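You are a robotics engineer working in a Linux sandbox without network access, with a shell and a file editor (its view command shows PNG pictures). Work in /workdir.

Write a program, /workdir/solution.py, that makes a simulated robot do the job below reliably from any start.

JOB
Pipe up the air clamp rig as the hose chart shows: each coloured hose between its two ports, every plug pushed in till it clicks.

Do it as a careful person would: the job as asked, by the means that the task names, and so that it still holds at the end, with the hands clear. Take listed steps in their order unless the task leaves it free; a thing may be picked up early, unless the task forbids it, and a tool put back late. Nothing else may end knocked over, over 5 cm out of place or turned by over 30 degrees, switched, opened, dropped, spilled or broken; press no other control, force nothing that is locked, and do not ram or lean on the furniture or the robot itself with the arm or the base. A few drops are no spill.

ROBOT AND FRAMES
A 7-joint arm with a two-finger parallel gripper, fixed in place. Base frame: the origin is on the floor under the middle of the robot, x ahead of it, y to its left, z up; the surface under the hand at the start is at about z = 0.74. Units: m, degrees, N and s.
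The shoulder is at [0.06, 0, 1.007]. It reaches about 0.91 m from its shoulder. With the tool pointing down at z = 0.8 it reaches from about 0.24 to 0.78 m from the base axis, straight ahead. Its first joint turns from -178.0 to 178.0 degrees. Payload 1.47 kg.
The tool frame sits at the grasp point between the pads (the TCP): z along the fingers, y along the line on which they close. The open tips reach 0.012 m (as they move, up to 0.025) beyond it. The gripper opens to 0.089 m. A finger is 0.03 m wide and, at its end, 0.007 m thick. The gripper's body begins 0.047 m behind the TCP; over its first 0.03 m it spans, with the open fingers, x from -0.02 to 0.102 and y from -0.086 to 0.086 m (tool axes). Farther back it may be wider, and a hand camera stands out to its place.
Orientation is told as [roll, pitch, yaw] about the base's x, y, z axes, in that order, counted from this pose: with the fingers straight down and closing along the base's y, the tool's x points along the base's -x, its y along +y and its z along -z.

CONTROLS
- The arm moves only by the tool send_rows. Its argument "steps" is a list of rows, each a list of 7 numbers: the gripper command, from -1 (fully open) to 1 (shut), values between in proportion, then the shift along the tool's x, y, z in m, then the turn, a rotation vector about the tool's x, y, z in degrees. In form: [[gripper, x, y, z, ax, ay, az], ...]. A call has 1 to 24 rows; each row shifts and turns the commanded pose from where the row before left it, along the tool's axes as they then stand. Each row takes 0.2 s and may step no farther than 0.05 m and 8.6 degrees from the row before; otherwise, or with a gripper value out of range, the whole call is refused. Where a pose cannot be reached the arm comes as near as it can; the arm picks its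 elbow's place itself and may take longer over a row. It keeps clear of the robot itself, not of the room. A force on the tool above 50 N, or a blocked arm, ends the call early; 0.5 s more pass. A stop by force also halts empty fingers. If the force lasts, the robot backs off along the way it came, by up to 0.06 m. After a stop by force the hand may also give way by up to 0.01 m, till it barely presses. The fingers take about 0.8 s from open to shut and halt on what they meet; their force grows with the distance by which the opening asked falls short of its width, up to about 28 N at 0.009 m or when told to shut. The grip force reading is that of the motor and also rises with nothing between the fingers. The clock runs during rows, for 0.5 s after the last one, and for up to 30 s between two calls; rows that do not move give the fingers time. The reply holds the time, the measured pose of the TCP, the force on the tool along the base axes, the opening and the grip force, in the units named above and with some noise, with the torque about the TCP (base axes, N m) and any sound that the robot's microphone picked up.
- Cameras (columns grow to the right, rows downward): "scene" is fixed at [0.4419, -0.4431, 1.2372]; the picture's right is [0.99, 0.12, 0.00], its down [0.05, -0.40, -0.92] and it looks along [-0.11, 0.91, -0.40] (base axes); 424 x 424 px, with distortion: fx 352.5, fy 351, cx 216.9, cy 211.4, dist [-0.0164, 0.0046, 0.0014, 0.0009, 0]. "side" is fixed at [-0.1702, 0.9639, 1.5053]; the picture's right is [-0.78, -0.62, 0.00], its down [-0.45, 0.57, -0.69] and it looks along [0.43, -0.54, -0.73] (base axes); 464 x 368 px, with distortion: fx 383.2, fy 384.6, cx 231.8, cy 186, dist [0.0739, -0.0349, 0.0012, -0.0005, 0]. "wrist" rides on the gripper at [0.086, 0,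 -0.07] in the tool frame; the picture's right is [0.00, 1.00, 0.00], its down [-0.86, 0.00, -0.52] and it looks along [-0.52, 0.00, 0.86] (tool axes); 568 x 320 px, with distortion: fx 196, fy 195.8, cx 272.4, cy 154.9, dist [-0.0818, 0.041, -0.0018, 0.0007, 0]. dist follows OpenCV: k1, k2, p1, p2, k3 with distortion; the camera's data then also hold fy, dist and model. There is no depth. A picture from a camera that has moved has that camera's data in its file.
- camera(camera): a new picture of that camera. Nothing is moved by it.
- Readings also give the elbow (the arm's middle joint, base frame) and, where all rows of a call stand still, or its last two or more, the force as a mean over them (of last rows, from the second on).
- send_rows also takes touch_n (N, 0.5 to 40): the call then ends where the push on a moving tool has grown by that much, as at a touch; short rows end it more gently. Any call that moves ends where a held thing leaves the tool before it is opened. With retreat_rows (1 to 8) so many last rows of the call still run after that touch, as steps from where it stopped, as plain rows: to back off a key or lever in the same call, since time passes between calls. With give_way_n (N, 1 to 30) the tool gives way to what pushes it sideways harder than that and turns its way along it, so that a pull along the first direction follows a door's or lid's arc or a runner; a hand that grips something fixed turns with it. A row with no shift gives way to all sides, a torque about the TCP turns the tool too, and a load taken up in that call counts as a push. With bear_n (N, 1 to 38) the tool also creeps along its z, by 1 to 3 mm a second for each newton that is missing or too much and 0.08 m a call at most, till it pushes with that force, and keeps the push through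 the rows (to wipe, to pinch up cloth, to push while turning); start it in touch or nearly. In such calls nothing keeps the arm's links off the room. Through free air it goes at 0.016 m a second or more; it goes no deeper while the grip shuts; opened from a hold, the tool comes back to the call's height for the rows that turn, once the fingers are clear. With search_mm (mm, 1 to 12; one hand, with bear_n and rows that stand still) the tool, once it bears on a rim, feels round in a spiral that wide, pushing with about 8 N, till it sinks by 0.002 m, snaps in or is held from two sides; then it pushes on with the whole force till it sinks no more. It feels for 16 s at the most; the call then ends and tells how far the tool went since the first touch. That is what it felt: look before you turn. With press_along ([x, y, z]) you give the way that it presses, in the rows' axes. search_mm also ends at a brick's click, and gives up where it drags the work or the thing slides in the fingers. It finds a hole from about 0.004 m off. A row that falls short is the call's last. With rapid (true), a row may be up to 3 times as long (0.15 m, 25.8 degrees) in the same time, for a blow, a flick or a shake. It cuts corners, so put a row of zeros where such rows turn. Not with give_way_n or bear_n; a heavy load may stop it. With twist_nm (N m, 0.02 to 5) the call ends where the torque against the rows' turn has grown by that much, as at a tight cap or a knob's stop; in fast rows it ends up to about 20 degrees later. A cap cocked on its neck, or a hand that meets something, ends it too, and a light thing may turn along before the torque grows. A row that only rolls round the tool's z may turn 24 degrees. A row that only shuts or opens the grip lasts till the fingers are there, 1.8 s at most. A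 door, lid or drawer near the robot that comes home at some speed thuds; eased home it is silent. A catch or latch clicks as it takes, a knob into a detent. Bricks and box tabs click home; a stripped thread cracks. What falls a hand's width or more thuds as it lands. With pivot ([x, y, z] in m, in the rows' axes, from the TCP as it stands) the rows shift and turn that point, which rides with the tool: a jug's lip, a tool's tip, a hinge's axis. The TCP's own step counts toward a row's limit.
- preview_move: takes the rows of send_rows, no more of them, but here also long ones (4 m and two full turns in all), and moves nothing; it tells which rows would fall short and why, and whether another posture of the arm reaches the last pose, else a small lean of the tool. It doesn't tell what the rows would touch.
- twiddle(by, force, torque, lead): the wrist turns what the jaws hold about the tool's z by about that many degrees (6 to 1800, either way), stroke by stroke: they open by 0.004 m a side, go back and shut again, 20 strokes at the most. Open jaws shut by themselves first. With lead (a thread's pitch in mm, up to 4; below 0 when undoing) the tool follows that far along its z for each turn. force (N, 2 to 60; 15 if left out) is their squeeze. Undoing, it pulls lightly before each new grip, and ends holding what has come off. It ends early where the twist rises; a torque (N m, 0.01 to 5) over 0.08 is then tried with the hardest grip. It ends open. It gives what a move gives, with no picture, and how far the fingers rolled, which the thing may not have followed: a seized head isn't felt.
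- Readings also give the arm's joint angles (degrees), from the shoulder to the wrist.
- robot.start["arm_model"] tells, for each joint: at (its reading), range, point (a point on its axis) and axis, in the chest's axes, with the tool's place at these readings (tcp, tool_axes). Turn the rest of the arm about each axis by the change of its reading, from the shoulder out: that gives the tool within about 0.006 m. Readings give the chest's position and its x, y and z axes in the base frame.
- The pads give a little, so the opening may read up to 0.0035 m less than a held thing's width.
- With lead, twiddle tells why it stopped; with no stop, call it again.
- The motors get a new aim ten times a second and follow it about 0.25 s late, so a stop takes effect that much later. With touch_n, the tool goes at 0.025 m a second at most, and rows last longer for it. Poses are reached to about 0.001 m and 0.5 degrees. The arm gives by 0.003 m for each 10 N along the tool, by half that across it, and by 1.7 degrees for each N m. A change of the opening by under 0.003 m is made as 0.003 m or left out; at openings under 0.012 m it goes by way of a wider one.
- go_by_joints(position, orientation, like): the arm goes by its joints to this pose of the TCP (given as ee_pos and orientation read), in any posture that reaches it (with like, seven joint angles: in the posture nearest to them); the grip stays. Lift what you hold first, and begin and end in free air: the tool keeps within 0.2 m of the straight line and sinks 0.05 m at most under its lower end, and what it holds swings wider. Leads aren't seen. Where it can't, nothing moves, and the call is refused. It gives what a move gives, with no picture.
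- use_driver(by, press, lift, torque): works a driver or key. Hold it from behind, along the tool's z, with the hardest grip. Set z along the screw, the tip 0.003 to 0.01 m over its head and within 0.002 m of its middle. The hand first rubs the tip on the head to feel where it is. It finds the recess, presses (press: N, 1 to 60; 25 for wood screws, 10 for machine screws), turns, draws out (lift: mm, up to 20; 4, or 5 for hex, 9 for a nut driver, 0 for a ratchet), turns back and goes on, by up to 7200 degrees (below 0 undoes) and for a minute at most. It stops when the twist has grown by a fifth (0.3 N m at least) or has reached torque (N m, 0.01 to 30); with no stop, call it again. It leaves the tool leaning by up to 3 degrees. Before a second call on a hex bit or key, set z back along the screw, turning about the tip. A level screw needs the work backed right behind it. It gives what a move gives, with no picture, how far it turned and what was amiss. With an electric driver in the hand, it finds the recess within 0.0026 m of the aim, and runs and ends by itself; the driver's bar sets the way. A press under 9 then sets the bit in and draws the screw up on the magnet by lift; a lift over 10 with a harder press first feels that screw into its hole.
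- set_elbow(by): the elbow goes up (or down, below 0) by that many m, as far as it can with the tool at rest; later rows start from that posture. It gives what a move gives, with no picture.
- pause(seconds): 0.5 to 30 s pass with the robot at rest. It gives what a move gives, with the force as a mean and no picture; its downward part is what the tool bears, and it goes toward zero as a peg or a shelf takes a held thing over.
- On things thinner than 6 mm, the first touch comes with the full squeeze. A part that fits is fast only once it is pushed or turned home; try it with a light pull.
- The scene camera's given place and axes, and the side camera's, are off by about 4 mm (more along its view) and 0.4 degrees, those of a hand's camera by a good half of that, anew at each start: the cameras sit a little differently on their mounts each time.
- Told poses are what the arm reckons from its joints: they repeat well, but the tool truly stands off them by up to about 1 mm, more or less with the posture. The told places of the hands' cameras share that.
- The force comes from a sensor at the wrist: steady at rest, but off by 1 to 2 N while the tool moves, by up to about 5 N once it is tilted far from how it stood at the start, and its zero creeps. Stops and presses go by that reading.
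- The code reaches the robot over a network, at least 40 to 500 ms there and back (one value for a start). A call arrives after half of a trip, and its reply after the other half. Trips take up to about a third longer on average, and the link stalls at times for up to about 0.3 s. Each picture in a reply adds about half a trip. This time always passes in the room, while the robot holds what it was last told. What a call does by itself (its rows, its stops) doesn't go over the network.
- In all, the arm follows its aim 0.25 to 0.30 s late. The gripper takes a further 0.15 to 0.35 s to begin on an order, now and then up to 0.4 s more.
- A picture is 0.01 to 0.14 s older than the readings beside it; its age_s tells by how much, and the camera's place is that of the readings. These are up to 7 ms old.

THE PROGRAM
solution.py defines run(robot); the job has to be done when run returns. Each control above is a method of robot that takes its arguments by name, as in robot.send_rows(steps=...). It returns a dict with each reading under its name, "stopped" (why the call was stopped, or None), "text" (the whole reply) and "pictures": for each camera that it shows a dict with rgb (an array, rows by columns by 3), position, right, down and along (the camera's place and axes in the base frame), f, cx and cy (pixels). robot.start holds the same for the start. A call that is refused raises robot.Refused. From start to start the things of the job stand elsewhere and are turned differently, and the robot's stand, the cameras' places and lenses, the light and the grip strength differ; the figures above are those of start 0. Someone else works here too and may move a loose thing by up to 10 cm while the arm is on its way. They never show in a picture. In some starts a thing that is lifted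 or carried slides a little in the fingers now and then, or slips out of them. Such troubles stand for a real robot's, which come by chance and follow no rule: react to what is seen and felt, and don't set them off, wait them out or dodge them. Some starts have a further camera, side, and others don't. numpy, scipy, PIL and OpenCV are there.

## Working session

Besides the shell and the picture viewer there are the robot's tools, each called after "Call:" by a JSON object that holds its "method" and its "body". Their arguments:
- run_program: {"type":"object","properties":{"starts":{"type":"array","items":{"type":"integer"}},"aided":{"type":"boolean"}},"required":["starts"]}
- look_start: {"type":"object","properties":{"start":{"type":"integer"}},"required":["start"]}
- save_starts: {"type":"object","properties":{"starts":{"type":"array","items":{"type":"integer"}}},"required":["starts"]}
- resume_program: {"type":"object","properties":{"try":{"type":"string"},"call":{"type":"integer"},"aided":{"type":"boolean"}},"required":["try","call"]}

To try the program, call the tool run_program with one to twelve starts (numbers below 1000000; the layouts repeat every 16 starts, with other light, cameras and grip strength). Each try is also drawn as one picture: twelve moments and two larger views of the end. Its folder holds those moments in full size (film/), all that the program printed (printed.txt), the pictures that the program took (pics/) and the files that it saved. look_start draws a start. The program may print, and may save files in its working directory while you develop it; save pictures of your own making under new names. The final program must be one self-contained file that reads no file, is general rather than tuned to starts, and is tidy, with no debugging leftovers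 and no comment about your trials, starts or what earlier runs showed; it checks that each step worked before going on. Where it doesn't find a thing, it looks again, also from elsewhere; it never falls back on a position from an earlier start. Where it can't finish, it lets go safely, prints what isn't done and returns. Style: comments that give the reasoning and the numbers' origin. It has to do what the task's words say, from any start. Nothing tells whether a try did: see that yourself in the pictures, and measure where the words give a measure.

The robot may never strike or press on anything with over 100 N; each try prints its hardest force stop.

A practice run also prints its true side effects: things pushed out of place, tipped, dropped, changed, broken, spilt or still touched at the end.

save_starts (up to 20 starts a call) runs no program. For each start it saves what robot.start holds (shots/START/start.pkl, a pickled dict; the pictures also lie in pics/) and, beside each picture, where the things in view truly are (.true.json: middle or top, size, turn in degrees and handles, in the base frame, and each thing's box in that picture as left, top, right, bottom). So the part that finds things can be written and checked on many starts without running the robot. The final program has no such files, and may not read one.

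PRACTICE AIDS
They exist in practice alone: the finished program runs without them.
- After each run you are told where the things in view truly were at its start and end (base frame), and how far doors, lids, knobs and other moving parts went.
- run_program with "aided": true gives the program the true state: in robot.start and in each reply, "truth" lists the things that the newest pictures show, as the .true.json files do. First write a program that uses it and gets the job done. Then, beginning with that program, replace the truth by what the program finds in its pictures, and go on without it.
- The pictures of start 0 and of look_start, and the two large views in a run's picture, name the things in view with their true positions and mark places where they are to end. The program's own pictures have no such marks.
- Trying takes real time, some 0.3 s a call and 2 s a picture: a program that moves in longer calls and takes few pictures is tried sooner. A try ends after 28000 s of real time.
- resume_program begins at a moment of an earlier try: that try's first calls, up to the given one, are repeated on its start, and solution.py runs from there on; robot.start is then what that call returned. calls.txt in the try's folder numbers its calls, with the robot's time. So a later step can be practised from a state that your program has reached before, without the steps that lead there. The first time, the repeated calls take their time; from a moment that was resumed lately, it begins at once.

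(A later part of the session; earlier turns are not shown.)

```bash
cd /workdir && cat src/10_head.py src/20_arm.py src/30_view.py
```

```text
"""Pipes up the air clamp rig as its hose chart shows.

All places come from the wrist camera. The robot finds the rig by the blue collars of its ports,
reads the chart behind it, and then works in rounds. In each it looks over the bench, does the
cheapest of the things that it could do, and lets go: it takes a plug to its port, presses one
home, or draws a hose out from under the others. A step that fails is only a setback, as the next
round plans from what it then sees.

Units are m, degrees and N. The robot's figures are from its description. The sizes of rig, plugs
and fingers are those of the parts, measured in close pictures. Costs are only compared with each
other: 0 is a free grasp in an easy posture, and about 30 is worth a round of drawing to avoid.
"""
import collections
import functools
import itertools

import cv2
import numpy as np
from scipy import ndimage
from scipy.optimize import least_squares
from scipy.signal import find_peaks
from scipy.sparse.csgraph import dijkstra
from scipy.spatial import cKDTree, distance_matrix
from scipy.spatial.transform import Rotation

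UP = np.array([0.0, 0.0, 1.0])
BENCH_ABOUT = 0.74  # as told; the fit to the ports gives the true height

# The ports from left to right, and how far each lies to the right of VALVE C.
PORT_NAMES = ("CLAMP 1", "CLAMP 2", "VALVE A", "VALVE B", "VALVE C", "VALVE D", "VALVE P",
              "EJECTOR 3", "EJECTOR 4", "REGULATOR OUT")
PORT_ALONG = np.array([-0.310, -0.215, -0.100, -0.050, 0.0, 0.050, 0.100, 0.180, 0.245, 0.365])
PORT_HEIGHT = 0.045  # of the bores, over the bench
BORE_RADIUS = 0.0031
FULL_GAP = 0.0887  # between the open fingers
WOOD = np.float32([170, 138, 102])  # the bench's colour, to which the pictures are balanced
COLOURS = ("blue", "red", "yellow", "green", "black")

# Boxes round the rig's parts in its own frame, in mm: along, inward and up, each from and to.
RIG_BOXES = 0.001 * np.array(
    [(-125, 125, 10, 60, 20, 80), (-117, 68, 25, 61, 80, 104),  # valve block, its solenoids
     (-322, -203, 10, 56, 20, 76), (-368, -320, 24, 44, 35, 55),  # clamp, its rod
     (168, 257, 10, 56, 20, 76), (257, 303, 24, 44, 35, 55),  # ejector, its rod
     (343, 387, 10, 56, 20, 85), (349, 381, 17, 49, 85, 127),  # regulator, its knob
     (387, 420, 27, 39, 39, 52)]  # its nipple
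    + [(u - 12, u + 12, 6, 75, 0, 20) for u in (-310, -215, -100, 100, 180, 245, 365)]  # feet
    + [(u - 10, u + 10, 0, 10, 35, 55) for u in 1000 * PORT_ALONG])  # collars


class GiveUp(Exception):
    """The job can't be taken any further."""


class Setback(Exception):
    """A step didn't work; the robot lets go, looks again and plans anew."""


def remembered(method):
    """Keeps a method's results with its object, so that both are freed together."""
    @functools.wraps(method)
    def recall(self, *args):
        results = self.__dict__.setdefault("results", {})
        if (method, args) not in results:
            results[method, args] = method(self, *args)
        return results[method, args]
    return recall


def unit(v):
    return v / np.linalg.norm(v, axis=-1, keepdims=True)


def heading(yaw):
    """The level unit vector that points yaw degrees left of the base's x."""
    return np.array([np.cos(np.radians(yaw)), np.sin(np.radians(yaw)), 0.0])


def bearing(v):
    """The yaw at which a vector points."""
    return float(np.degrees(np.arctan2(v[1], v[0])))


def wrap(angle):
    """The same angle between -180 and 180."""
    return (angle + 180.0) % 360.0 - 180.0


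def ramp(value, zero, one):
    """Rises evenly from 0 to 1 as the value goes from zero to one, and is level beyond."""
    return np.clip((value - zero) / (one - zero), 0.0, 1.0)


def lattice(box, count):
    """Points throughout a box (from and to on each axis), count to an edge."""
    ticks = [np.linspace(box[k], box[k + 1], count) for k in (0, 2, 4)]
    return np.stack(np.meshgrid(*ticks), -1).reshape(-1, 3)


def finger_reach(gap):
    """How far the tips stand beyond the TCP: 25 mm shut and 12 mm open, on an arc."""
    return 0.025 - 0.013 * (gap / FULL_GAP) ** 2


def hand_boxes(gap):
    """Boxes round the hand in the tool's axes: pad, rib, knuckle and link of each finger as the
    wrist camera shows them, in mm, then the body and the wider part behind it."""
    tip, boxes = finger_reach(gap), []
    for wide, inner, outer, top, foot in ((15, 0, 8, 42, 0), (7, 0, 14, 42, 16),
                                          (16, 1, 19, 56, 42), (16, 1, 34, 74, 53)):
        for side in (-0.001, 0.001):
            y = sorted((side * (500 * gap + inner), side * (500 * gap + outer)))
            boxes.append((-0.001 * wide, 0.001 * wide, *y, tip - 0.001 * top, tip - 0.001 * foot))
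    return boxes + [(-0.02, 0.102, -0.086, 0.086, -0.077, -0.047),
                    (-0.04, 0.102, -0.086, 0.086, -0.16, -0.077)]


# ---------------------------------------------------------------------------------- the arm

FINGERS_DOWN = np.diag([-1.0, 1.0, -1.0])


def tool_axes(yaw, roll=0.0, pitch=0.0):
    """The tool's axes (columns) with its camera looking along yaw. It is rolled about that
    heading, then pitched; a pitch below 0 points the fingers ahead."""
    return Rotation.from_euler("ZXY", [yaw, roll, pitch], degrees=True).as_matrix() @ FINGERS_DOWN


class Arm:
    """Moves the tool on straight lines and keeps the newest readings.

    Joint 7 has a dead zone just where the camera looks straight away from the shoulder, which
    is about how the rig has to be faced. So the yaw is counted on without wrapping: a heading
    can be taken up as it is, below the dead zone (winding 0), or 360 degrees less (winding -1).
    """

    def __init__(self, robot):
        self.robot = robot
        self.grip = -1.0
        self.heard = ""
        # The links' lengths, for swing(): the elbow's crank and the wrist's offset are what
        # make some headings hard to reach.
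        model = robot.start["arm_model"]
        point, axis = np.array(model["point"]), np.array(model["axis"])
        self.shoulder = np.array(robot.start["chest position"]) + point[1]
        self.upper = np.linalg.norm(point[3] - point[1])
        self.fore = np.linalg.norm(point[4] - point[3])
        self.crank = np.arccos(unit(point[4] - point[3]) @ unit(axis[4]))
        wrist_to_tcp = np.array(model["tcp"]) - point[5]
        self.hand = wrist_to_tcp @ unit(axis[6])
        self.offset = np.linalg.norm(wrist_to_tcp - self.hand * unit(axis[6]))
        self.take(robot.start)

    def take(self, reply):
        """Keeps the readings of a reply."""
        self.reply = reply
        self.pos = np.array(reply["ee_pos"], float)
        turn = Rotation.from_euler("xyz", reply["orientation"], degrees=True)
        self.axes = turn.as_matrix() @ FINGERS_DOWN
        yaw, self.roll, self.pitch = turn.as_euler("ZXY", degrees=True)
        # Joint 7 tells which winding the arm is in.
        about = self.azimuth(self.pos) - reply["joint angles"][6] - 180.0
        self.yaw = about + wrap(yaw - about)
        self.gap = reply["finger_gap"]
        self.force = np.array(reply.get("mean force", reply["wrist_force"]), float)
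        self.heard += str(reply.get("heard", ""))

    @property
    def clicked(self):
        """Whether a catch has been heard since heard was last cleared."""
        return "snap" in self.heard or "click" in self.heard

    def azimuth(self, pos):
        """The yaw from the shoulder to a place."""
        return bearing(pos - self.shoulder)

    @property
    def winding(self):
        return 0 if self.yaw > self.azimuth(self.pos) - 180.0 else -1

    def easy_yaw(self, pos, yaw):
        """The nearest yaw that keeps joint 7 within 172 degrees with the elbow upright."""
        return float(np.clip(yaw, self.azimuth(pos) - 352.0, self.azimuth(pos) - 8.0))

    def swing(self, pos, yaw, roll=0.0, pitch=0.0):
        """How far (degrees) the elbow must swing out of upright for a pose; inf if out of reach.

        Each angle of joint 7 puts the wrist at one place. The forearm's axis then has to lie in
        the plane of the wrist's offset and the tool's z, and only the swing can bring it there.
        """
        axes = tool_axes(yaw, roll, pitch)
        free = self.azimuth(pos) - yaw - 180.0
        # Within 60 degrees of its angle for an upright elbow, and 3 degrees short of its stops.
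        if abs(free) > 172.0 + 60.0:
            return np.inf
        joint7 = np.radians(np.clip(free + np.arange(-60.0, 61.0, 2.0), -172.0, 172.0))
        out = np.outer(np.cos(joint7), axes[:, 0]) - np.outer(np.sin(joint7), axes[:, 1])
        line = pos - self.hand * axes[:, 2] - self.offset * out - self.shoulder
        length = np.linalg.norm(line, axis=1)
        cos_bend = (self.fore ** 2 + length ** 2 - self.upper ** 2) / (2 * self.fore * length)
        cone = np.arccos(np.clip(cos_bend, -1, 1)) + self.crank
        line = unit(line)
        normal = np.cross(axes[:, 2], out)
        level = unit(np.cross(line, UP))
        sag = np.cross(line, level)
        a, b = np.sum(normal * level, 1), np.sum(normal * sag, 1)
        sine = -np.sum(normal * line, 1) / np.tan(cone) / np.hypot(a, b) * np.sign(a)
        swing = np.degrees(np.abs(np.arcsin(np.clip(sine, -1, 1)) - np.arctan(b / a)))
        # 6 mm short of the stretched arm, where it would lose its say over the reach.
        fits = (length < self.upper + self.fore - 0.006) & (np.abs(sine) < 1)
        return float(swing[fits].min()) if fits.any() else np.inf

    def send(self, rows, **options):
        """Sends rows of (shift, turn) with the present grip, 24 a call; True if none stopped."""
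        steps = [[float(self.grip)] + [float(x) for x in row] for row in rows]
        for first in range(0, len(steps), 24):
            self.take(self.robot.send_rows(steps=steps[first:first + 24], **options))
            if self.reply["stopped"]:
                return False
        return True

    def move(self, pos, yaw=None, roll=0.0, pitch=0.0, **options):
        """Goes straight to a pose, in rows a little under their limits; True if it got there."""
        start = np.r_[self.pos, self.yaw, self.roll, self.pitch]
        goal = np.r_[pos, self.yaw if yaw is None else yaw, roll, pitch]
        way = goal - start
        count = int(max(np.linalg.norm(way[:3]) / 0.04, np.abs(way[3:]).sum() / 8.0)) + 1
        rows, axes = [], self.axes
        for k in range(1, count + 1):
            after = tool_axes(*(start + way * k / count)[3:])
            turn = Rotation.from_matrix(axes.T @ after).as_rotvec(degrees=True)
            rows.append(np.r_[axes.T @ way[:3] / count, turn])
            axes = after
        went = self.send(rows + [np.zeros(6)], **options)
        return went and np.linalg.norm(self.pos - pos) < 0.004 and abs(self.yaw - goal[3]) < 3.0

    def shift(self, by, **options):
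        """Moves by a vector in the base frame and keeps the orientation."""
        return self.move(self.pos + by, self.yaw, self.roll, self.pitch, **options)

    def nudge(self, by):
        """Moves the motors' aim, which under a load isn't where the tool is, and lets it settle."""
        count = int(np.linalg.norm(by) / 0.004) + 1
        return self.send([np.r_[by @ self.axes / count, 0, 0, 0]] * count + [np.zeros(6)] * 2)

    def set_gap(self, gap):
        """Drives the fingers to an opening and waits for them; 0 grips with the full force."""
        self.grip = float(np.clip(1.0 - 2.0 * gap / FULL_GAP, -1.0, 1.0))
        self.send([np.zeros(6)])

    def straighten(self, yaw):
        """Turns the hand, in free air, upright and to that yaw, with the elbow upright too. Rows
        keep whatever swing the elbow has, and a large one runs joint 1 into its stop."""
        azimuth, yaw = self.azimuth(self.pos), self.easy_yaw(self.pos, yaw)
        # Joint angles of a typical posture over the bench, with nothing swung.
        like = [azimuth, 20.0, 0.0, 100.0, 0.0, 65.0, azimuth - yaw - 180.0]
        try:
            self.take(self.robot.go_by_joints(position=self.pos.tolist(), like=like,
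                                              orientation=[0.0, 0.0, float(wrap(yaw))]))
        except self.robot.Refused:
            self.move(self.pos, yaw)


# ------------------------------------------------------------------------------- the camera

class View:
    """A picture of the wrist camera with its projection. mount corrects the told place (m) and
    axes (rad) of the camera, both in the camera's own axes."""

    def __init__(self, picture, arm, mount):
        self.rgb = np.ascontiguousarray(picture["rgb"])
        self.told_pos = np.array(picture["position"], float)
        left, _, right = np.linalg.svd(np.array([picture[k] for k in ("right", "down", "along")]))
        self.told_axes = left @ right
        self.focal = np.array([picture["f"], picture.get("fy", picture["f"])])
        self.centre = np.array([picture["cx"], picture["cy"]])
        self.dist = np.array(picture.get("dist", np.zeros(5)), float)
        self.tool_pos, self.tool_axes, self.gap = arm.pos, arm.axes, arm.gap
        self.remount(mount)

    def remount(self, mount):
        self.pos = self.told_pos + mount[:3] @ self.told_axes
        self.axes = Rotation.from_rotvec(mount[3:]).as_matrix() @ self.told_axes

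    def distort(self, x, y):
        """OpenCV's lens model, held still far outside the picture, where it would fold back."""
        k1, k2, p1, p2, k3 = self.dist
        r2 = np.minimum(x * x + y * y, 4.0)
        gain = 1 + r2 * (k1 + r2 * (k2 + r2 * k3))
        return np.stack([x * gain + 2 * p1 * x * y + p2 * (r2 + 2 * x * x),
                         y * gain + p1 * (r2 + 2 * y * y) + 2 * p2 * x * y], -1)

    def depth(self, points):
        return (points - self.pos) @ self.axes[2]

    def project(self, points):
        """The pixels (column, row) at which points in the base frame are seen."""
        q = (points - self.pos) @ self.axes.T
        z = np.maximum(q[..., 2], 1e-3)
        return self.distort(q[..., 0] / z, q[..., 1] / z) * self.focal + self.centre

    def ray(self, pixels):
        """The unit vectors along which pixels look; the distortion is undone by iterating."""
        seen = (np.asarray(pixels, float) - self.centre) / self.focal
        xy = seen.copy()
        for _ in range(12):
            xy += 0.8 * (seen - self.distort(xy[..., 0], xy[..., 1]))
        return unit(np.concatenate([xy, np.ones_like(xy[..., :1])], -1) @ self.axes)

    def on_plane(self, pixels, point, normal=UP):
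        """Where the pixels' rays meet a plane."""
        rays = self.ray(pixels)
        return self.pos + rays * (((point - self.pos) @ normal) / (rays @ normal))[..., None]

    def sample(self, image, points, outside=0.0):
        """The image's values where points (any shape by 3) are seen."""
        pixels = self.project(points).astype(np.float32).reshape(-1, 2)
        # remap takes maps of under 32767 rows and columns.
        padded = np.resize(pixels, (-(-len(pixels) // 1024), 1024, 2))
        values = cv2.remap(image, padded, None, cv2.INTER_LINEAR, borderValue=(outside,) * 4)
        values = values.reshape((-1,) + image.shape[2:])[:len(pixels)]
        return values.reshape(points.shape[:-1] + image.shape[2:])

    def sample_few(self, image, points, outside=-20.0):
        """The same without remap's steps of 1/32 pixel, which would upset a fit."""
        return ndimage.map_coordinates(image, self.project(points).T[::-1], float, 1, cval=outside)

    def gain(self):
        """The factors that give the bench's wood its usual colour."""
        rgb = self.rgb + np.float32(1.0)
        # The wood's own warmth is 0.5; the bounds leave room for any camera's colour cast.
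        warmth = np.log(rgb[..., 0] / rgb[..., 2])
        wood = (warmth > 0.25) & (warmth < 0.9) & (rgb[..., 1] > 50)
        return WOOD / np.median(rgb[wood], axis=0) if wood.mean() > 0.03 else 1.0

    @property
    def balanced(self):
        return (self.rgb + np.float32(1.0)) * self.gain

    def paint(self, corners):
        """Where the picture is covered by convex solids, each given by its corners."""
        cover = np.zeros(self.rgb.shape[:2], np.uint8)
        for points in corners:
            points = points[self.depth(points) > 0.01]
            if len(points) > 2:
                outline = cv2.convexHull(np.round(self.project(points)).astype(np.int32))
                cv2.fillConvexPoly(cover, outline, 1)
        return cv2.dilate(cover, np.ones((5, 5), np.uint8)) > 0

    def behind_hand(self):
        boxes = hand_boxes(self.gap)[:-2]
        cover = self.paint([self.tool_pos + lattice(box, 3) @ self.tool_axes.T for box in boxes])
        # The outer links and the body fill the picture's foot, from 26 degrees below its axis.
        cover[int(self.centre[1] + 0.48 * self.focal[1]):] = True
        return cover

    @remembered
    def behind_rig(self, rig):
        return self.paint(rig.solids())

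    def shares(self):
        return colour_shares(self.balanced)

    @remembered
    def outline(self, colour):
        """Each pixel's distance from the edge of that colour, in pixels; above 0 inside it."""
        inside = cv2.resize(self.shares[colour], None, fx=3, fy=3) > 0.5
        within, without = (cv2.distanceTransform(side.astype(np.uint8), cv2.DIST_L2, 5)
                           for side in (inside, ~inside))
        return np.clip(within - without - inside + 0.5, -60, 60)[1::3, 1::3] / 3

    @remembered
    def unclear(self, colour, rig):
        """Where that colour could be hidden: by the hand or by another hose. Black can only be
        told in front of the wood, as the rig, the chart and the room have black of their own."""
        others = np.max([share for name, share in self.shares.items() if name != colour], 0)
        hidden = (others > 0.5) & (self.shares[colour] < 0.5)
        hidden = cv2.dilate(hidden.astype(np.uint8), np.ones((3, 3), np.uint8)) > 0
        if colour == "black":
            wood = (blueness(cv2.blur(self.balanced, (3, 3))) < -0.15).astype(np.uint8)
            hidden |= cv2.morphologyEx(wood, cv2.MORPH_CLOSE, np.ones((31, 31), np.uint8)) == 0
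            hidden |= self.behind_rig(rig)
        return hidden | self.behind_hand

    def shows(self, colour, rig, points):
        """At which points that colour would be seen if it were there."""
        return self.sample_few(self.unclear(colour, rig), points, 1.0) < 0.5


def blueness(rgb):
    """About -0.23 on wood, 0 on grey and over 0.1 on a collar. The 20 quiets dark pixels."""
    return (rgb[..., 2] - rgb[..., 0]) / (rgb[..., 2] + rgb[..., 0] + 20.0)


def colour_shares(rgb):
    """For each colour, how much of each pixel it fills (0 to 1), from a balanced picture.

    Each measure is 0.5 about midway between the wood, lit or shaded, and the hose. Brass counts
    as yellow. Black is told from shadow by being grey where shaded wood stays brown."""
    red, green, blue = np.moveaxis(cv2.GaussianBlur(rgb, (0, 0), 0.5), -1, 0)
    total = red + green + blue + 20.0
    shares = {
        "blue": ramp((blue - np.maximum(red, green)) / total, -0.02, 0.14),
        "red": ramp((red - green - np.abs(green - blue)) / total, 0.06, 0.26),
        "green": ramp((green - np.maximum(red, blue)) / total, -0.02, 0.14),
        "yellow": np.minimum(ramp((green - blue) / total, 0.13, 0.25),
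                             ramp((red - green) / total, -0.06, 0.0)),
    }
    around = cv2.morphologyEx(total, cv2.MORPH_CLOSE, np.ones((35, 35), np.uint8))
    dark = ramp(1.0 - total / cv2.blur(around, (15, 15)), 0.1, 0.4)
    grey = ramp((red - blue) / total, 0.15, 0.07)
    plain = ramp((np.max(rgb, -1) - np.min(rgb, -1)) / total, 0.2, 0.12)
    # Where blue or green blurs into the wood, the mixture is grey as well.
    fringe = cv2.dilate(np.maximum(shares["blue"], shares["green"]), np.ones((5, 5), np.uint8))
    black = np.min([dark, grey, plain, ramp(fringe, 0.7, 0.4)], 0)
    # A highlight runs along the tube and would split it in two.
    shares["black"] = cv2.morphologyEx(black, cv2.MORPH_CLOSE, np.ones((5, 5), np.uint8))
    return shares
```

```bash
cd /workdir && cat src/40_rig.py src/45_chart.py src/50_hoses.py
```

```text
# ---------------------------------------------------------------------------------- the rig

class Rig:
    """The rig's frame: its origin is on the bench under port C's mouth, the first axis runs
    along the row of ports to the right, the second into the ports and the third up."""

    def __init__(self, x, y, bench, yaw):
        self.origin = np.array([x, y, bench])
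        self.bench, self.yaw = bench, yaw
        self.along, self.inward = heading(yaw - 90.0), heading(yaw)
        self.axes = np.array([self.along, self.inward, UP])
        self.ports = self.point(PORT_ALONG[:, None], 0.0, PORT_HEIGHT)

    def point(self, along, inward, up):
        return self.origin + along * self.along + inward * self.inward + up * UP

    def local(self, points):
        return (points - self.origin) @ self.axes.T

    def solids(self):
        """The corners of each of the rig's boxes."""
        return [self.origin + lattice(box, 2) @ self.axes for box in RIG_BOXES]

    def skin(self):
        """Points on the rig's surface, 4 mm apart."""
        points = []
        for box in RIG_BOXES:
            ticks = [np.linspace(low, high, int((high - low) / 0.004) + 2)
                     for low, high in box.reshape(3, 2)]
            grid = np.stack(np.meshgrid(*ticks), -1).reshape(-1, 3)
            points.append(grid[np.any((grid == box[0::2]) | (grid == box[1::2]), 1)])
        return self.origin + np.vstack(points) @ self.axes

    def distance(self, points):
        """How far points are from the nearest part of the rig."""
        local = self.local(points)[..., None, :]
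        outside = np.maximum(RIG_BOXES[:, 0::2] - local, local - RIG_BOXES[:, 1::2])
        return np.linalg.norm(np.maximum(outside, 0.0), axis=-1).min(-1)


def collar_spots(view, height):
    """Where small blue spots lie, if they are at that height. A collar is 15 mm across."""
    blue = (blueness(view.balanced) > 0.1).astype(np.uint8)
    _, _, stats, centres = cv2.connectedComponentsWithStats(blue)
    spots = []
    for (_, _, width, tall, area), centre in zip(stats[1:], centres[1:]):
        spot = view.on_plane(centre, height * UP)
        depth = view.depth(spot)
        size = max(width, tall) * depth / view.focal[0]
        if 0.05 < depth < 0.6 and area >= 5 and 0.007 < size < 0.04:
            spots.append(spot)
    return spots


def match_rig(spots, bench):
    """The rig whose ports meet most of the spots, and which ports do. Its ports face the robot."""
    best, best_met, best_score = None, np.zeros(len(PORT_ALONG), bool), 0.0
    if len(spots) < 2:
        return best, best_met
    tree = cKDTree(spots)
    for a, b in itertools.permutations(spots, 2):
        span, yaw = np.linalg.norm(b - a), wrap(bearing(b - a) + 90.0)
        # Each pair of spots may be any pair of ports as far apart; near ones set the yaw badly.
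        if span < 0.09 or heading(yaw) @ a < 0:
            continue
        for i, _ in np.argwhere(np.abs(PORT_ALONG - PORT_ALONG[:, None] - span) < 0.012):
            rig = Rig(*(a - PORT_ALONG[i] * unit(b - a))[:2], bench, yaw)
            miss = tree.query(rig.ports)[0] / 0.014  # in collar widths
            score = np.maximum(1 - miss ** 2, 0).sum()
            if score > best_score:
                best, best_met, best_score = rig, miss < 1, score
    return best, best_met


def find_bore(view, rig, port, reach):
    """The pixel of a port's bore, looked for within reach of where the rig has it, or None.

    The picture is unrolled onto the plane of the mouths, where the bore is a dark disc within
    a blue ring whatever the view."""
    cell = 0.00025
    ring = int(0.006 / cell)
    half = int(reach / cell) + ring
    ticks = np.arange(-half, half + 1) * cell
    plane = rig.ports[port] + ticks[None, :, None] * rig.along + ticks[:, None, None] * UP
    rgb = view.balanced
    blue = view.sample(np.maximum(rgb[..., 2] - 0.9 * rgb[..., 0], 0), plane)
    radius = np.hypot(*np.mgrid[-ring:ring + 1, -ring:ring + 1]) * cell
    inside = radius < 0.006
    pattern = np.clip((radius - BORE_RADIUS) / 0.001 + 0.5, 0, 1)
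    pattern = ((pattern - pattern[inside].mean()) * inside).astype(np.float32)
    score = cv2.matchTemplate(blue, pattern, cv2.TM_CCORR)
    row, col = np.array(np.unravel_index(score.argmax(), score.shape)) + ring
    turn = np.linspace(0, 2 * np.pi, 16, endpoint=False)
    rim = ndimage.map_coordinates(blue, [row + 20 * np.sin(turn), col + 20 * np.cos(turn)], order=1)
    # A plug or a hose in front of the port breaks the ring, which is read 5 mm from its middle.
    whole = rim.min() > max(6.0, 0.2 * rim.max()) and blue[row, col] < 0.6 * np.median(rim)
    at_edge = max(abs(row - half), abs(col - half)) >= half - ring
    return view.project(plane[row, col]) if whole and not at_edge else None


def fit_rig(rig, sightings):
    """The rig and the camera's mount that best explain (view, port, pixel) sightings, with the
    median miss in pixels. A bore is placed to 0.7 pixels, and the mount is held to its stated
    2.5 mm and 0.25 degrees."""
    views = {id(view): view for view, _, _ in sightings}.values()

    def misses(x):
        ports = Rig(*x[:4]).ports
        for view in views:
            view.remount(x[4:])
        pixels = [view.project(ports[port]) - pixel for view, port, pixel in sightings]
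        return np.r_[np.ravel(pixels) / 0.7, x[4:7] / 0.0025, x[7:] / 0.005]

    start = np.r_[rig.origin, rig.yaw, np.zeros(6)]
    scale = np.r_[[0.001] * 3, 0.1, [0.001] * 3, [0.002] * 3]
    x = least_squares(misses, start, x_scale=scale, loss="soft_l1").x
    return Rig(*x[:4]), x[4:], 0.7 * np.median(np.abs(misses(x)[:-6]))


# -------------------------------------------------------------------------------- the chart

# How much of red, green and blue each ink takes from the paper's white. Blur changes the
# strength of that, but not the proportions.
INKS = unit(np.array([(0.85, 0.55, 0.1), (0.1, 0.85, 0.85), (0.0, 0.25, 0.85), (0.85, 0.35, 0.7),
                      (1.0, 1.0, 1.0)]))


def read_chart(view, rig):
    """The colour that the chart gives each port, or None if this picture doesn't tell.

    Its diagram draws the ports in a row, as they are on the rig, with a stroke of the hose's
    colour down from each. So lines are laid across the sheet at all heights and slopes, and those
    that cross ten strokes, two of each colour, give a reading."""
    # The picture is unrolled onto an upright plane about where the chart stands, behind the rig.
    # The order of the strokes doesn't depend on how near that is to the truth.
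    along, up = np.arange(-0.4, 0.45, 0.0015), np.arange(0.0, 0.36, 0.0015)
    sheet = view.sample(np.float32(view.rgb), rig.point(along[:, None], 0.2, up[:, None, None])) + 1
    # Without its print, the sheet is the largest white patch.
    paper = cv2.morphologyEx(cv2.blur(sheet, (3, 3)), cv2.MORPH_CLOSE, np.ones((11, 11), np.uint8))
    white = paper.min(-1) > 0.65 * np.percentile(paper.min(-1), 97)
    pieces, _ = ndimage.label(ndimage.binary_opening(white, np.ones((15, 15))))
    on_sheet = pieces == 1 + np.bincount(pieces.ravel(), minlength=2)[1:].argmax()
    ink = (1.0 - sheet / paper) * ndimage.binary_erosion(on_sheet, iterations=2)[..., None]
    readings, cols = collections.Counter(), np.arange(len(along))
    for slope, row in itertools.product(np.arange(-0.2, 0.21, 0.02), range(len(up))):
        rows = np.clip(np.round(row + slope * (cols - cols.mean())), 0, len(up) - 1).astype(int)
        line = ink[rows, cols]
        strokes, count = ndimage.label(line.max(-1) > 0.25)
        if count == len(PORT_NAMES):
            reading = tuple(COLOURS[np.argmax(INKS @ line[part].sum(0))]
                            for part in ndimage.find_objects(strokes))
            readings[reading] += all(reading.count(colour) == 2 for colour in COLOURS)
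    # A line through the text may pass by chance; the strokes give many lines that agree.
    (reading, votes), = readings.most_common(1) or [(None, 0)]
    return reading if votes >= max(5, 0.7 * readings.total()) else None


# -------------------------------------------------------------------------------- the hoses

CELL = 0.003  # half a tube's width
HOSE_LENGTH = 0.42
SLACK_WIDTH = 0.075  # between the legs of the U that a hose springs back to
SLEEVE_RADIUS, TUBE_RADIUS = 0.0075, 0.003
# Along a plug from its sleeve's middle: the sleeve's half length, the nut's front, the tip.
SLEEVE_HALF, NUT_FRONT, TIP = 0.0095, 0.0165, 0.0305


class Plug:
    """A plug by its sleeve's middle, its heading and how far its tip rises (degrees)."""

    def __init__(self, colour, pos, yaw, rise=0.0):
        self.colour, self.pos, self.yaw, self.rise = colour, np.array(pos), yaw, rise
        self.axis = heading(yaw) * np.cos(np.radians(rise)) + UP * np.sin(np.radians(rise))

    def bulk(self):
        """Points that fill the plug out, if each is taken to be as thick as the tube."""
        across = 0.0045 * heading(self.yaw + 90.0)
        spine = self.pos + np.arange(-0.008, TIP, 0.004)[:, None] * self.axis
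        return np.vstack([spine, spine[:6] + across, spine[:6] - across])

    def contour(self, view):
        """Points where the view should see the plug's colour end: the flanks of sleeve, taper
        and tube, and the near half of the front rim, which on a yellow plug is the nut's."""
        across = unit(np.cross(self.axis, view.pos - self.pos))
        near = np.cross(across, self.axis)
        at = 0.001 * np.array([7, 3.5, 0, -3.5, -7, -14, -21, -27])[:, None]
        radius = 0.001 * np.array([7.5] * 5 + [5, 3, 3])[:, None]
        front, rim = (NUT_FRONT, 0.0065) if self.colour == "yellow" else (SLEEVE_HALF, 0.0075)
        turn = np.radians([-40, -20, 0, 20, 40])[:, None]
        # Blur into the nut makes the colour seem to lie 1.3 mm farther back than it does.
        return self.pos - 0.0013 * self.axis + np.vstack([
            at * self.axis + radius * across, at * self.axis - radius * across,
            front * self.axis + rim * (np.cos(turn) * near + np.sin(turn) * across)])

    def misses(self, views):
        """How far, in pixels, each contour point lies inside the colour; views by points."""
        return np.array([view.sample_few(view.outline(self.colour), self.contour(view))
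                         for view in views])

    def shown(self, views, rig):
        """Which contour points can be seen. The rim is judged 4 mm back, as its own nut would
        pass for a yellow hose in the way."""
        back = np.r_[np.zeros(16), np.full(5, 0.004)][:, None] * self.axis
        return np.array([view.shows(self.colour, rig, self.contour(view) - back) for view in views])

    def brass(self, views):
        """How much more brass shows at the nut than as far behind the sleeve. It tells a black
        plug's front from its back, as the grey stem can pass for the tube."""
        nut = np.arange(0.011, 0.024, 0.002)[:, None] * self.axis
        front, back = (np.mean([view.sample(view.shares["yellow"], spots + 0.004 * UP).max()
                                for view in views]) for spots in (self.pos + nut, self.pos - nut))
        return 0.0 if self.colour == "yellow" else front - back

    def fitted(self, views, rig):
        """The plug whose contour best meets the colour's edges, and the share that meets them.
        A sixth unknown takes up how much blur swells the colour."""
        x = np.r_[self.pos, self.yaw, self.rise, 0.0]
        scale = np.r_[[0.001] * 3, 3.0, 3.0, 0.5]

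        def plug(x):
            return Plug(self.colour, x[:3], x[3], x[4])

        def misses(step):
            y = x + step * scale
            sunk = min(y[2] - rig.bench - SLEEVE_RADIUS, 0.0)
            return np.r_[(plug(y).misses(views) - y[5])[shown],
                         y[4] / 10.0, y[5] / 0.3, np.full(4, sunk / 0.001)]

        # Misses of over that many pixels count less and less: first loosely, then closely.
        for softness in (1.5, 0.6):
            shown = plug(x).shown(views, rig)
            x = x + scale * least_squares(misses, np.zeros(6), loss="cauchy", f_scale=softness,
                                          max_nfev=20, ftol=1e-3).x
        met = np.abs(misses(np.zeros(6))[:-6]) < 1.0
        # Under two views' worth of points can't place a plug, so the lack counts as missed.
        return plug(x), met.sum() / max(len(met), 1.5 * shown.shape[1])


def coloured(grid, views, rig):
    """For cells in the rig's frame and each colour, whether two views or more show the cell in
    that colour and next to none shows it as bare."""
    local = grid.reshape(-1, 3)
    cells = rig.origin + local @ rig.axes
    votes, voters = np.zeros((2, len(cells), len(COLOURS)), np.float32)
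    for view in views:
        # Farther than 0.42 m, a tube is under 3 pixels wide.
        near = np.flatnonzero(np.sum((cells - view.pos) ** 2, 1) < 0.42 ** 2)
        col, row = np.round(view.project(cells[near])).astype(int).T
        inside = (col >= 0) & (col < view.rgb.shape[1]) & (row >= 0) & (row < view.rgb.shape[0])
        near, col, row = near[inside], col[inside], row[inside]
        # The rig hides only what lies beyond the plane of its mouths.
        seen = ~(view.behind_rig(rig)[row, col] & (local[near, 1] > 0))
        near, col, row = near[seen], col[seen], row[seen]
        clear = np.stack([~view.unclear(colour, rig)[row, col] for colour in COLOURS], -1)
        votes[near] += clear * np.stack([view.shares[colour][row, col] for colour in COLOURS], -1)
        voters[near] += clear
    # Two views can also pair one leg of a hose with the other, high over the bench.
    filled = votes > np.maximum(np.where(local[:, 2:] < 0.025, 1.5, 2.3), 0.65 * voters)
    some = filled.any(1)
    filled[some] &= rig.distance(cells[some])[:, None] > CELL
    return filled.reshape(grid.shape[:3] + (-1,))


def carve(views, rig):
    """For each colour, the cloud of cells over the bench that its hose fills."""
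    ticks = [np.arange(*span, CELL) for span in ((-0.51, 0.56), (-0.40, 0.07), (CELL, 0.12))]
    # The grid reaches half a hose past the outer ports and hangs over the bench's front edge.
    # One slab after the other, as all two million cells at once would fill the memory.
    filled = np.concatenate([
        coloured(np.stack(np.meshgrid(slab, *ticks[1:], indexing="ij"), -1), views, rig)
        for slab in np.array_split(ticks[0], 20)])
    clouds = {}
    for k, colour in enumerate(COLOURS):
        # Collars, nuts and chance meetings of rays leave specks. A piece of hose is long, and it
        # comes down to the bench or to a port.
        pieces, _ = ndimage.label(filled[..., k], np.ones((3, 3, 3)))
        long = [np.hypot(a.stop - a.start, b.stop - b.start) * CELL > 0.04 and c.start * CELL < 0.06
                for a, b, c in ndimage.find_objects(pieces)]
        kept = np.argwhere(np.array([False] + long)[pieces])
        clouds[colour] = rig.origin + (CELL * kept + [tick[0] for tick in ticks]) @ rig.axes
    return clouds


def centre_line(cloud):
    """Points along the middle of a cloud, about 4 mm apart. A cloud's own thickness says little:
    black comes out thin, and views from above leave all of them too tall."""
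    squash = np.array([1.0, 1.0, 0.5])
    tree, points, line = cKDTree(cloud * squash), cloud, np.zeros((0, 3))
    for _ in range(2):
        points = [cloud[tree.query_ball_point(point * squash, 0.009)].mean(0) for point in points]
    for point in points:
        if np.all(np.linalg.norm((line - point) * squash, axis=1) > CELL):
            line = np.vstack([line, point])
    return line


def find_plugs(colour, cloud, views, rig):
    """The plugs of a colour, best first: where its cloud is thicker than a tube and a plug's
    contour fits."""
    if not len(cloud):
        return []
    radii = np.array([np.where(view.shows(colour, rig, cloud), view.depth(cloud) / view.focal[0]
                               * view.sample(view.outline(colour), cloud), np.nan)
                      for view in views])
    radius = np.ma.median(np.ma.masked_invalid(radii), axis=0).filled(0.0)
    found = []
    for _ in range(10):
        if radius.max() < 1.4 * TUBE_RADIUS:
            break
        spot, hidden = cloud[radius.argmax()], np.isnan(radii[:, radius.argmax()])
        radius[np.linalg.norm(cloud - spot, axis=1) < 0.022] = 0.0
        away = np.linalg.norm([view.pos - spot for view in views], axis=1)
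        near = [views[k] for k in np.lexsort((away, hidden))[:6]]
        yaw = max(range(0, 360, 15), key=lambda yaw: np.sum(
            ramp(np.abs(Plug(colour, spot, yaw).misses(near)), 3.0, 0.0)))
        plug, _ = max((Plug(colour, spot, yaw + turn).fitted(near, rig) for turn in (0, 180)),
                      key=lambda fit: fit[1] + 0.5 * fit[0].brass(near))
        plug, met = plug.fitted(near, rig)
        # A crossing or a bend of the tube is thick too, but meets only half of a plug's contour.
        if met > 0.62 and np.linalg.norm(plug.pos - spot) < 0.015:
            found.append((met, plug))
    plugs = []
    for met, plug in sorted(found, key=lambda fit: -fit[0]):
        if all(np.linalg.norm(plug.pos - other.pos) > 0.022 for other in plugs):
            plugs.append(plug)
    return plugs


def sticks_out(colour, views, rig, port):
    """Whether the plug in a port shows short of home. The fit is good to 1.8 mm, and the catch
    begins 3.5 mm before home."""
    home = Plug(colour, rig.ports[port] - NUT_FRONT * rig.inward, rig.yaw)
    near = sorted(views, key=lambda view: np.linalg.norm(view.pos - home.pos))[:5]
    plug, met = home.fitted(near, rig)
    return met > 0.55 and (home.pos - plug.pos) @ rig.inward > 0.003
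```

```bash
cd /workdir && cat src/55_hand.py; sed -n 1,180p src/57_scene.py
```

```text
# --------------------------------------------------------------------------- taking hold

def box_distances(points, pos, axes, boxes):
    """How far each point lies outside the nearest of some boxes in the tool's axes."""
    local = ((points - pos) @ axes)[:, None]
    boxes = np.array(boxes)
    return np.maximum(boxes[:, 0::2] - local, local - boxes[:, 1::2]).max(-1).min(-1)


def points_near(points, pos, reach):
    return points[np.linalg.norm((points - pos)[:, :2], axis=1) < reach]


class Grasp:
    """The hand's pose to take something round, of that radius, whose axis passes centre. The
    fingers may come down some way ahead and slide back, which brushes another hose aside."""

    def __init__(self, rig, centre, radius, yaw, slack, roll=0.0, pitch=0.0, ahead=0.0):
        self.centre, self.yaw, self.roll, self.pitch = centre, yaw, roll, pitch
        self.width, self.gap = 2 * radius, 2 * (radius + slack)
        self.axes = tool_axes(yaw, roll, pitch)
        self.down = self.axes[:, 2]
        # The tips go 9 mm past the axis, or as far as the bench lets their lowest corner.
        drop = 0.015 * abs(self.axes[2, 0]) + (self.gap / 2 + 0.007) * abs(self.axes[2, 1])
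        self.bite = min(0.009, (centre[2] - rig.bench - drop - 0.2 * radius) / -self.down[2])
        self.pos = centre + (self.bite - finger_reach(self.width)) * self.down
        self.entry = self.pos + ahead * heading(yaw)

    def distances(self, points):
        """How far points are from what the hand sweeps as it comes down, or squeezes as it shuts."""
        tip = finger_reach(self.width)
        boxes = np.array(hand_boxes(self.gap)
                         + [(-0.015, 0.015, -self.gap / 2, self.gap / 2, tip - self.bite, tip)])
        boxes[:-1, 4] = -1.0
        return box_distances(points_near(points, self.entry, 0.12), self.entry, self.axes, boxes)

    def enclosed(self, points):
        """How many points come to lie between the fingers."""
        box = (-0.015, 0.015, -self.gap / 2, self.gap / 2, -1.0, 1.0)
        return np.sum(box_distances(points, self.entry, self.axes, [box]) < 0)


def measure_nut(view):
    """The pixel of the middle of the held nut's front edge, or None, and how strongly each half
    row beyond it shows an edge across the stem. The picture's rows run across the plug."""
    # The patch, in half pixels, is centred on the nut of a plug that is held as planned.
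    col, row = view.project(view.tool_pos + view.tool_axes @ [-0.021, 0.0, 0.012])
    cols, rows = col + np.arange(-12.0, 12.1, 0.5), row + np.arange(-22.0, 42.0, 0.5)
    patch = cv2.remap(view.balanced, *np.float32(np.meshgrid(cols, rows)), cv2.INTER_LINEAR)
    # Brass has 0.22 of this in any shade, wood 0.09 and the steel of the stem none.
    brass = (patch[..., :2].min(-1) - patch[..., 2]) / (patch.sum(-1) + 20.0)
    middle = brass[:, np.abs(cols - col) <= 3.0].mean(1)
    # The edge is the first fall from brass that has lasted for two pixels.
    falls = np.flatnonzero((middle[:-1] > 0.12) & (middle[1:] <= 0.12))
    falls = [k for k in falls if 10 <= k < 80 and middle[k - 5:k - 2].min() > 0.15]
    if not falls:
        return None, None
    k = falls[0]
    weights = ramp(brass[k - 6:k - 2].mean(0), 0.12, 0.18)
    nut = np.array([weights @ cols / weights.sum(),
                    rows[k] + 0.5 * (middle[k] - 0.12) / (middle[k] - middle[k + 1])])
    logs = np.log(patch + 12.0)
    # The stem may differ from what is behind it in brightness or only in warmth.
    tones = np.dstack([logs.mean(-1), 2.0 * (logs[..., 0] - logs[..., 2])])
    change = np.linalg.norm(ndimage.gaussian_filter(tones, (2.5, 1, 0), order=(1, 0, 0)), axis=-1)
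    return nut, change[k:k + 44, np.abs(cols - nut[0]) <= 3.0].mean(1)


class Hold:
    """How a plug may lie in the fingers, as many weighted guesses in the tool's axes.

    The pads set it straight sideways, but it can pivot and slide between them. The hand's camera
    looks along that same plane, so pictures and touches at the port have to settle it together.
    """
    COUNT = 40000

    def __init__(self, plug, arm, brushed):
        """From where the plug lay, the pose that took it, and how far the fingers slid back."""
        dice = np.random.default_rng(0)
        middle = (plug.pos - arm.pos) @ arm.axes * [1, 0, 1]
        rise = np.degrees(np.arcsin(-plug.axis @ arm.axes[:, 2]))
        # Half of the guesses stay as grasped, to within the fit. The others have slid: down,
        # and tip up, the way that the hose's weight pulls.
        slid = np.arange(self.COUNT) % 2
        spread = np.array([(0.0008, 0.0007, 0.0007, 1.5), (0.002, 0.0007, 0.0025, 10.0)])[slid]
        noise = dice.normal(size=(self.COUNT, 4)) * spread + slid[:, None] * [0, 0, 0.0015, 7.0]
        # Where the fingers brushed a hose back, it may have taken the plug with it.
        noise[:, 0] += dice.uniform(-brushed, brushed, self.COUNT).clip(0.0)
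        self.weights = np.where(slid, 0.3, 0.7)
        self.middles, self.rises = middle + noise[:, :3], rise + noise[:, 3]
        cos, sin = np.cos(np.radians(self.rises)), np.sin(np.radians(self.rises))
        self.ahead = np.stack([-cos, 0 * cos, -sin], 1)
        self.above = np.stack([sin, 0 * cos, -cos], 1)
        self.tips = self.middles + TIP * self.ahead

    def weigh(self, miss, doubt):
        """Takes in a measurement, by each guess's miss in units of its noise. With the
        likelihood doubt the measurement is nonsense; True if the guesses explain it better."""
        likely = np.exp(-0.5 * miss ** 2)
        explained = np.average(likely, weights=self.weights) > doubt
        self.weights = self.weights * (likely + doubt)
        self.weights /= self.weights.sum()
        return explained

    def see(self, views):
        """Takes in pictures with different backgrounds; False if none shows the nut where any
        guess has it."""
        seen = [(view, *measure_nut(view)) for view in views]
        seen = [sight for sight in seen if sight[1] is not None]
        if not seen:
            return False
        view, pixel, _ = seen[-1]
        nut, tip = (view.project(view.tool_pos + points @ view.tool_axes.T) for points in (
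            self.middles + NUT_FRONT * self.ahead + 0.006 * self.above,
            self.tips + 0.003 * self.above))
        # Both are seen by their upper edges, and placed to a pixel or a little better.
        self.weigh((nut[:, 0] - pixel[0]) / 1.0, 0.01)
        if not self.weigh((nut[:, 1] - pixel[1]) / 0.8, 0.001):
            return False
        # The stem is opaque: its end is the first edge that stays put while the background
        # moves. Its round outline makes it read 0.4 pixels short.
        same = [edge for _, other, edge in seen if abs(other[1] - pixel[1]) < 1.2]
        peaks = find_peaks(np.median(same, axis=0)[8:], height=0.05)[0]
        if len(peaks):
            length = 4.4 + 0.5 * peaks[0]
            self.weigh((tip[:, 1] - nut[:, 1] - length) / 0.7, 0.02 if len(same) > 1 else 0.1)
        return True

    @property
    def rise(self):
        """How far the tip is thought to point above the tool's -x."""
        return np.average(self.rises, weights=self.weights)

    @property
    def pitch(self):
        """The hand's pitch that levels the plug. Beyond 6 degrees it would lean on the rig."""
        return float(np.clip(self.rise, -28.0, 6.0))

    @property
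    def fit(self):
        """Whether the plug can still be levelled, and go home before the pads meet the collar."""
        behind = np.average(self.middles[:, 0], weights=self.weights)
        return self.rise < self.pitch + 6.0 and behind < 0.0

    def aim(self, target, pose, inward):
        """The place of the TCP that, in a pose (yaw, roll, pitch), puts the tip at a target."""
        axes = tool_axes(*pose)
        return target - axes @ self.best_tip(axes, inward)

    def best_tip(self, axes, inward):
        """The place of the tip that, aimed at a bore, gets in for the most guesses."""
        across = np.cross(inward, UP)
        frame = np.array([across, UP, inward]) @ axes
        tips = self.tips @ frame.T
        mean = np.average(tips, axis=0, weights=self.weights)
        # The guesses are counted in 0.2 mm cells and blurred to about what the chamfer takes.
        ticks = np.arange(-0.0101, 0.0102, 0.0002)
        chance = np.histogram2d(*(tips - mean)[:, :2].T, bins=ticks, weights=self.weights)[0]
        best = np.unravel_index(ndimage.gaussian_filter(chance, 4.0).argmax(), chance.shape)
        return (mean + np.r_[ticks[list(best)] + 0.0001, 0.0]) @ frame

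    def missed(self, pos, axes, mouth, inward):
        """Takes in that, in this pose, the tip rested on the collar's face and not in its bore."""
        tips = pos + self.tips @ axes.T - mouth
        depth = tips @ inward
        # Pressed with 15 N, the pads give by 1.2 mm; the bore's chamfer takes 1.2 mm as well.
        self.weigh((depth - 0.0012) / 0.0007, 0.02)
        off = np.linalg.norm(tips - depth[:, None] * inward, axis=1)
        self.weights *= 0.03 + ramp(off, 0.0008, 0.0018)


# ------------------------------------------------------------------------------- the planning

CROWDED = 4.0  # mm of hose in the hand's way; a tube across one finger's tip makes 12


def hindrance(crowding):
    """The cost of hose in the way: a brush is cheap, but more than that spoils a plug's grasp."""
    return crowding + 30.0 * (crowding >= CROWDED)


class Scene:
    """What a round of pictures shows, and which holds are to be had in it.

    By colour it has each hose's ports, those of them that are free, its seated ends and its
    loose plugs. lacks names the hoses with a plug that doesn't show."""

    def __init__(self, views, rig, arm, chart, filled):
        self.views, self.rig, self.arm = views, rig, arm
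        self.clouds = carve(views, rig)
        self.lines = {colour: centre_line(cloud) for colour, cloud in self.clouds.items()}
        homes = rig.ports - NUT_FRONT * rig.inward
        self.solid = np.vstack([rig.skin()] + [
            homes[port] + lattice((-0.0075, 0.0075, -0.016, 0.016, -0.006, 0.006), 6) @ rig.axes
            for port in filled])
        self.ports, self.free, self.ends, self.loose = {}, {}, {}, {}
        for colour in COLOURS:
            self.ports[colour] = [port for port in chart if chart[port] == colour]
            free = self.free[colour] = [port for port in self.ports[colour] if port not in filled]
            self.ends[colour] = [homes[port] for port in self.ports[colour] if port in filled]
            plugs = find_plugs(colour, self.clouds[colour], views, rig) if free else []
            self.loose[colour] = [self.unwound(plug) for plug in plugs if all(
                np.linalg.norm(plug.pos - homes[port]) > 0.018 for port in filled)][:len(free)]
        self.lacks = [name for name in COLOURS if len(self.loose[name]) < len(self.free[name])]

    def side(self, colour):
        """1 if a hose has yet to reach the right one of its ports, -1 the left one, 0 both."""
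        return sum(1 if port == max(self.ports[colour]) else -1 for port in self.free[colour])

    def unwound(self, plug):
        """Counts a plug's yaw so that turning it to face the rig bends its hose into a plain U."""
        usual = self.rig.yaw - 90.0 * self.side(plug.colour)
        plug.yaw = usual + wrap(plug.yaw - usual)
        return plug

    def known(self, colour):
        """The places of a hose's plugs, loose or seated."""
        return [plug.pos for plug in self.loose[colour]] + self.ends[colour]

    def last_seen(self, colour):
        """A stand-in for a plug that doesn't show, or None: the far end of its hose's line."""
        line = self.lines[colour]
        if len(line) < 10:
            return None
        # Gaps of up to 40 mm, as under another hose, are bridged at three times their width.
        steps = distance_matrix(line, line)
        steps = np.where(steps < 0.01, steps, 3.0 * steps) * (steps < 0.04)
        start = np.linalg.norm(line - (self.known(colour) + [line.mean(0)])[0], axis=1).argmin()
        along = np.nan_to_num(dijkstra(steps, indices=start), posinf=0.0)
        end, before = line[along.argmax()], line[np.abs(along - along.max() + 0.04).argmin()]
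        return self.unwound(Plug(colour, end, bearing(end - before)))

    @remembered
    def others(self, colour):
        """The centre lines and loose plugs of all hoses but that one."""
        return np.vstack([points for name in COLOURS if name != colour for points in
                          [self.lines[name]] + [plug.bulk() for plug in self.loose[name]]])

    def crowding(self, grasp, hoses):
        """How many mm of hose are in a grasp's way; inf if something rigid is."""
        if np.any(grasp.distances(self.solid) < 0.002):
            return np.inf
        # Each point stands for 4 mm of hose.
        return 4.0 * ramp(grasp.distances(hoses) - TUBE_RADIUS, 0.001, -0.0015).sum()

    def covering(self, plug, hoses):
        """How many mm of hose lie over a plug's nose, where they would be lifted with it."""
        box = (-TIP - 0.002, 0.0, -0.007, 0.007, -1.0, -0.003)
        axes = tool_axes(plug.yaw, 0, -plug.rise)
        return 4.0 * np.sum(box_distances(hoses, plug.pos, axes, [box]) < 0)

    def swing(self, grasp, winding):
        """The elbow's swing for a grasp and for the way down to it."""
        return max(self.arm.swing(pos, grasp.yaw + 360.0 * winding, grasp.roll, grasp.pitch)
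                   for pos in (grasp.pos, grasp.pos - 0.06 * grasp.down))

    @remembered
    def port_swing(self, port, winding, roll):
        """The elbow's swing with a held plug home in a port."""
        yaw = self.rig.yaw + 360.0 * winding
        pos = self.rig.ports[port] - 0.012 * self.rig.inward - 0.019 * tool_axes(yaw, roll)[:, 2]
        return self.arm.swing(pos, yaw, roll)

    def effort(self, swing, winding):
        """The cost of a posture. Swung by about 60 degrees, the arm no longer follows its rows."""
        if swing > 58.0:
            return np.inf
        return (swing / 15.0) ** 2 + 0.5 * (winding != self.arm.winding)

    def route(self, grasp, port):
        """The cost, winding and roll of the easiest way for the arm from a grasp to a port. The
        winding can't change with a hose in the hand. A roll about the plug's axis leans the
        wrist towards the shoulder, which brings far ports within reach."""
        routes = []
        for winding in (0, -1):
            pick = self.swing(grasp, winding) if grasp else 0.0
            routes += [(self.effort(max(pick, self.port_swing(port, winding, roll)), winding)
                        + abs(roll) / 15.0, winding, roll) for roll in (0.0, 15.0, -15.0)]
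        return min(routes)

    @remembered
    def plug_grasps(self, plug):
        """The ways to take a plug by its sleeve, the cheapest first: each with its cost, how many
        mm of hose it would take along on top of the plug, and the grasp."""
        own = self.lines[plug.colour]
        hoses = np.vstack([self.others(plug.colour),
                           own[np.linalg.norm(own - plug.pos, axis=1) > 0.04]])
        covering, ways = self.covering(plug, hoses), []
        # The pads are 30 mm wide: 4.5 mm behind the sleeve's middle, they hold all of it and
        # stay 6 mm short of the collar when it is home.
        for (back, ahead), slack, roll, lean in itertools.product(
                ((0.0045, 0.0), (0.01, 0.0), (0.0045, 0.01), (0.0045, 0.025)),
                (0.006, 0.003, 0.012), (0.0, 8.0, -8.0), (0.0, 5.0, 10.0)):
            pitch = float(np.clip(-plug.rise * (abs(plug.rise) > 4.0), -25.0, 0.0)) - lean
            grasp = Grasp(self.rig, plug.pos - back * plug.axis, SLEEVE_RADIUS, plug.yaw, slack,
                          roll, pitch, ahead)
            # The pads must pass the axis, and the plug must lie so that a pitch can level it.
            if grasp.bite > 0.0025 and -28.0 < plug.rise + pitch < 10.0:
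                cost = 200 * (back - 0.0045 + ahead + abs(slack - 0.006)) + abs(roll) / 3 + lean / 4
                ways.append((cost + hindrance(self.crowding(grasp, hoses)),
                             covering + 4.0 * grasp.enclosed(hoses), grasp))
        return sorted((way for way in ways if np.isfinite(way[0])), key=lambda way: way[0])

    def plug_grasp(self, plug, port):
        """The cost of the best grasp of a plug that is meant for a port, the grasp, its route."""
        best = (np.inf, None, None)
        for cost, taken_along, grasp in self.plug_grasps(plug):
            cost += hindrance(taken_along)
            if cost < best[0]:
                route = self.route(grasp, port)
                best = min(best, (cost + route[0], grasp, route), key=lambda way: way[0])
        return best

    def arched(self, colour, pos, margin):
        """Whether a place is inside the arch that a hose makes between its ports, widened by a
        margin. The arch is taken as two straight legs and a half circle."""
        left, right = PORT_ALONG[self.ports[colour]]
        radius = (right - left) / 2
        legs = (HOSE_LENGTH - np.pi * radius) / 2 + 0.033  # the plugs stand out by 33 mm
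        along, inward, _ = self.rig.local(pos)
        return np.hypot(along - left - radius, max(-inward - legs, 0.0)) < radius + margin

    def fenced(self, colour, plug, port):
        """Whether that arch has a plug inside and its port outside. If the plug's hose runs under
        the arch, it would be wound round it."""
        left, right = self.ports[colour]
        return self.arched(colour, plug.pos, 0.0) and not left < port < right

    def fences(self, plug, port):
        """The cost of the finished arches that stand between a plug and its port."""
        return 10.0 * sum(self.fenced(name, plug, port) for name in COLOURS if not self.free[name])

    def mates(self, plug):
        return [other for other in self.loose[plug.colour] if other is not plug]

    def aftermath(self, plug, port):
        """The cost of what taking a plug to a port leaves for later: other hoses' plugs under
        its arch, and its own hose's other plug wherever that is dragged."""
        rig, colour = self.rig, plug.colour
        cost = 4.0 * (len(self.free[colour]) - 1)  # a hose is finished before the next is begun
        for other in (other for name in COLOURS if name != colour for other in self.loose[name]):
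            # The fingers need 30 mm beside a plug.
            under = self.arched(colour, other.pos, 0.03) > self.arched(colour, other.pos, -0.03)
            cost += 6.0 * (under or self.fenced(colour, other, self.port_for(other)))
        for mate in self.mates(plug):
            # Friction holds the U anywhere from nearly shut to 210 mm wide. The wider it is, the
            # farther out its end lies and the more that points outward.
            last = sum(self.ports[colour]) - port
            side, along = np.sign(last - port), PORT_ALONG[port]
            width = np.clip(0.03 + 0.8 * side * (rig.local(mate.pos)[0] - along), 0.02, 0.21)
            pos = rig.point(along + side * width, -max(0.03, 0.6 * width - 0.01), SLEEVE_RADIUS)
```

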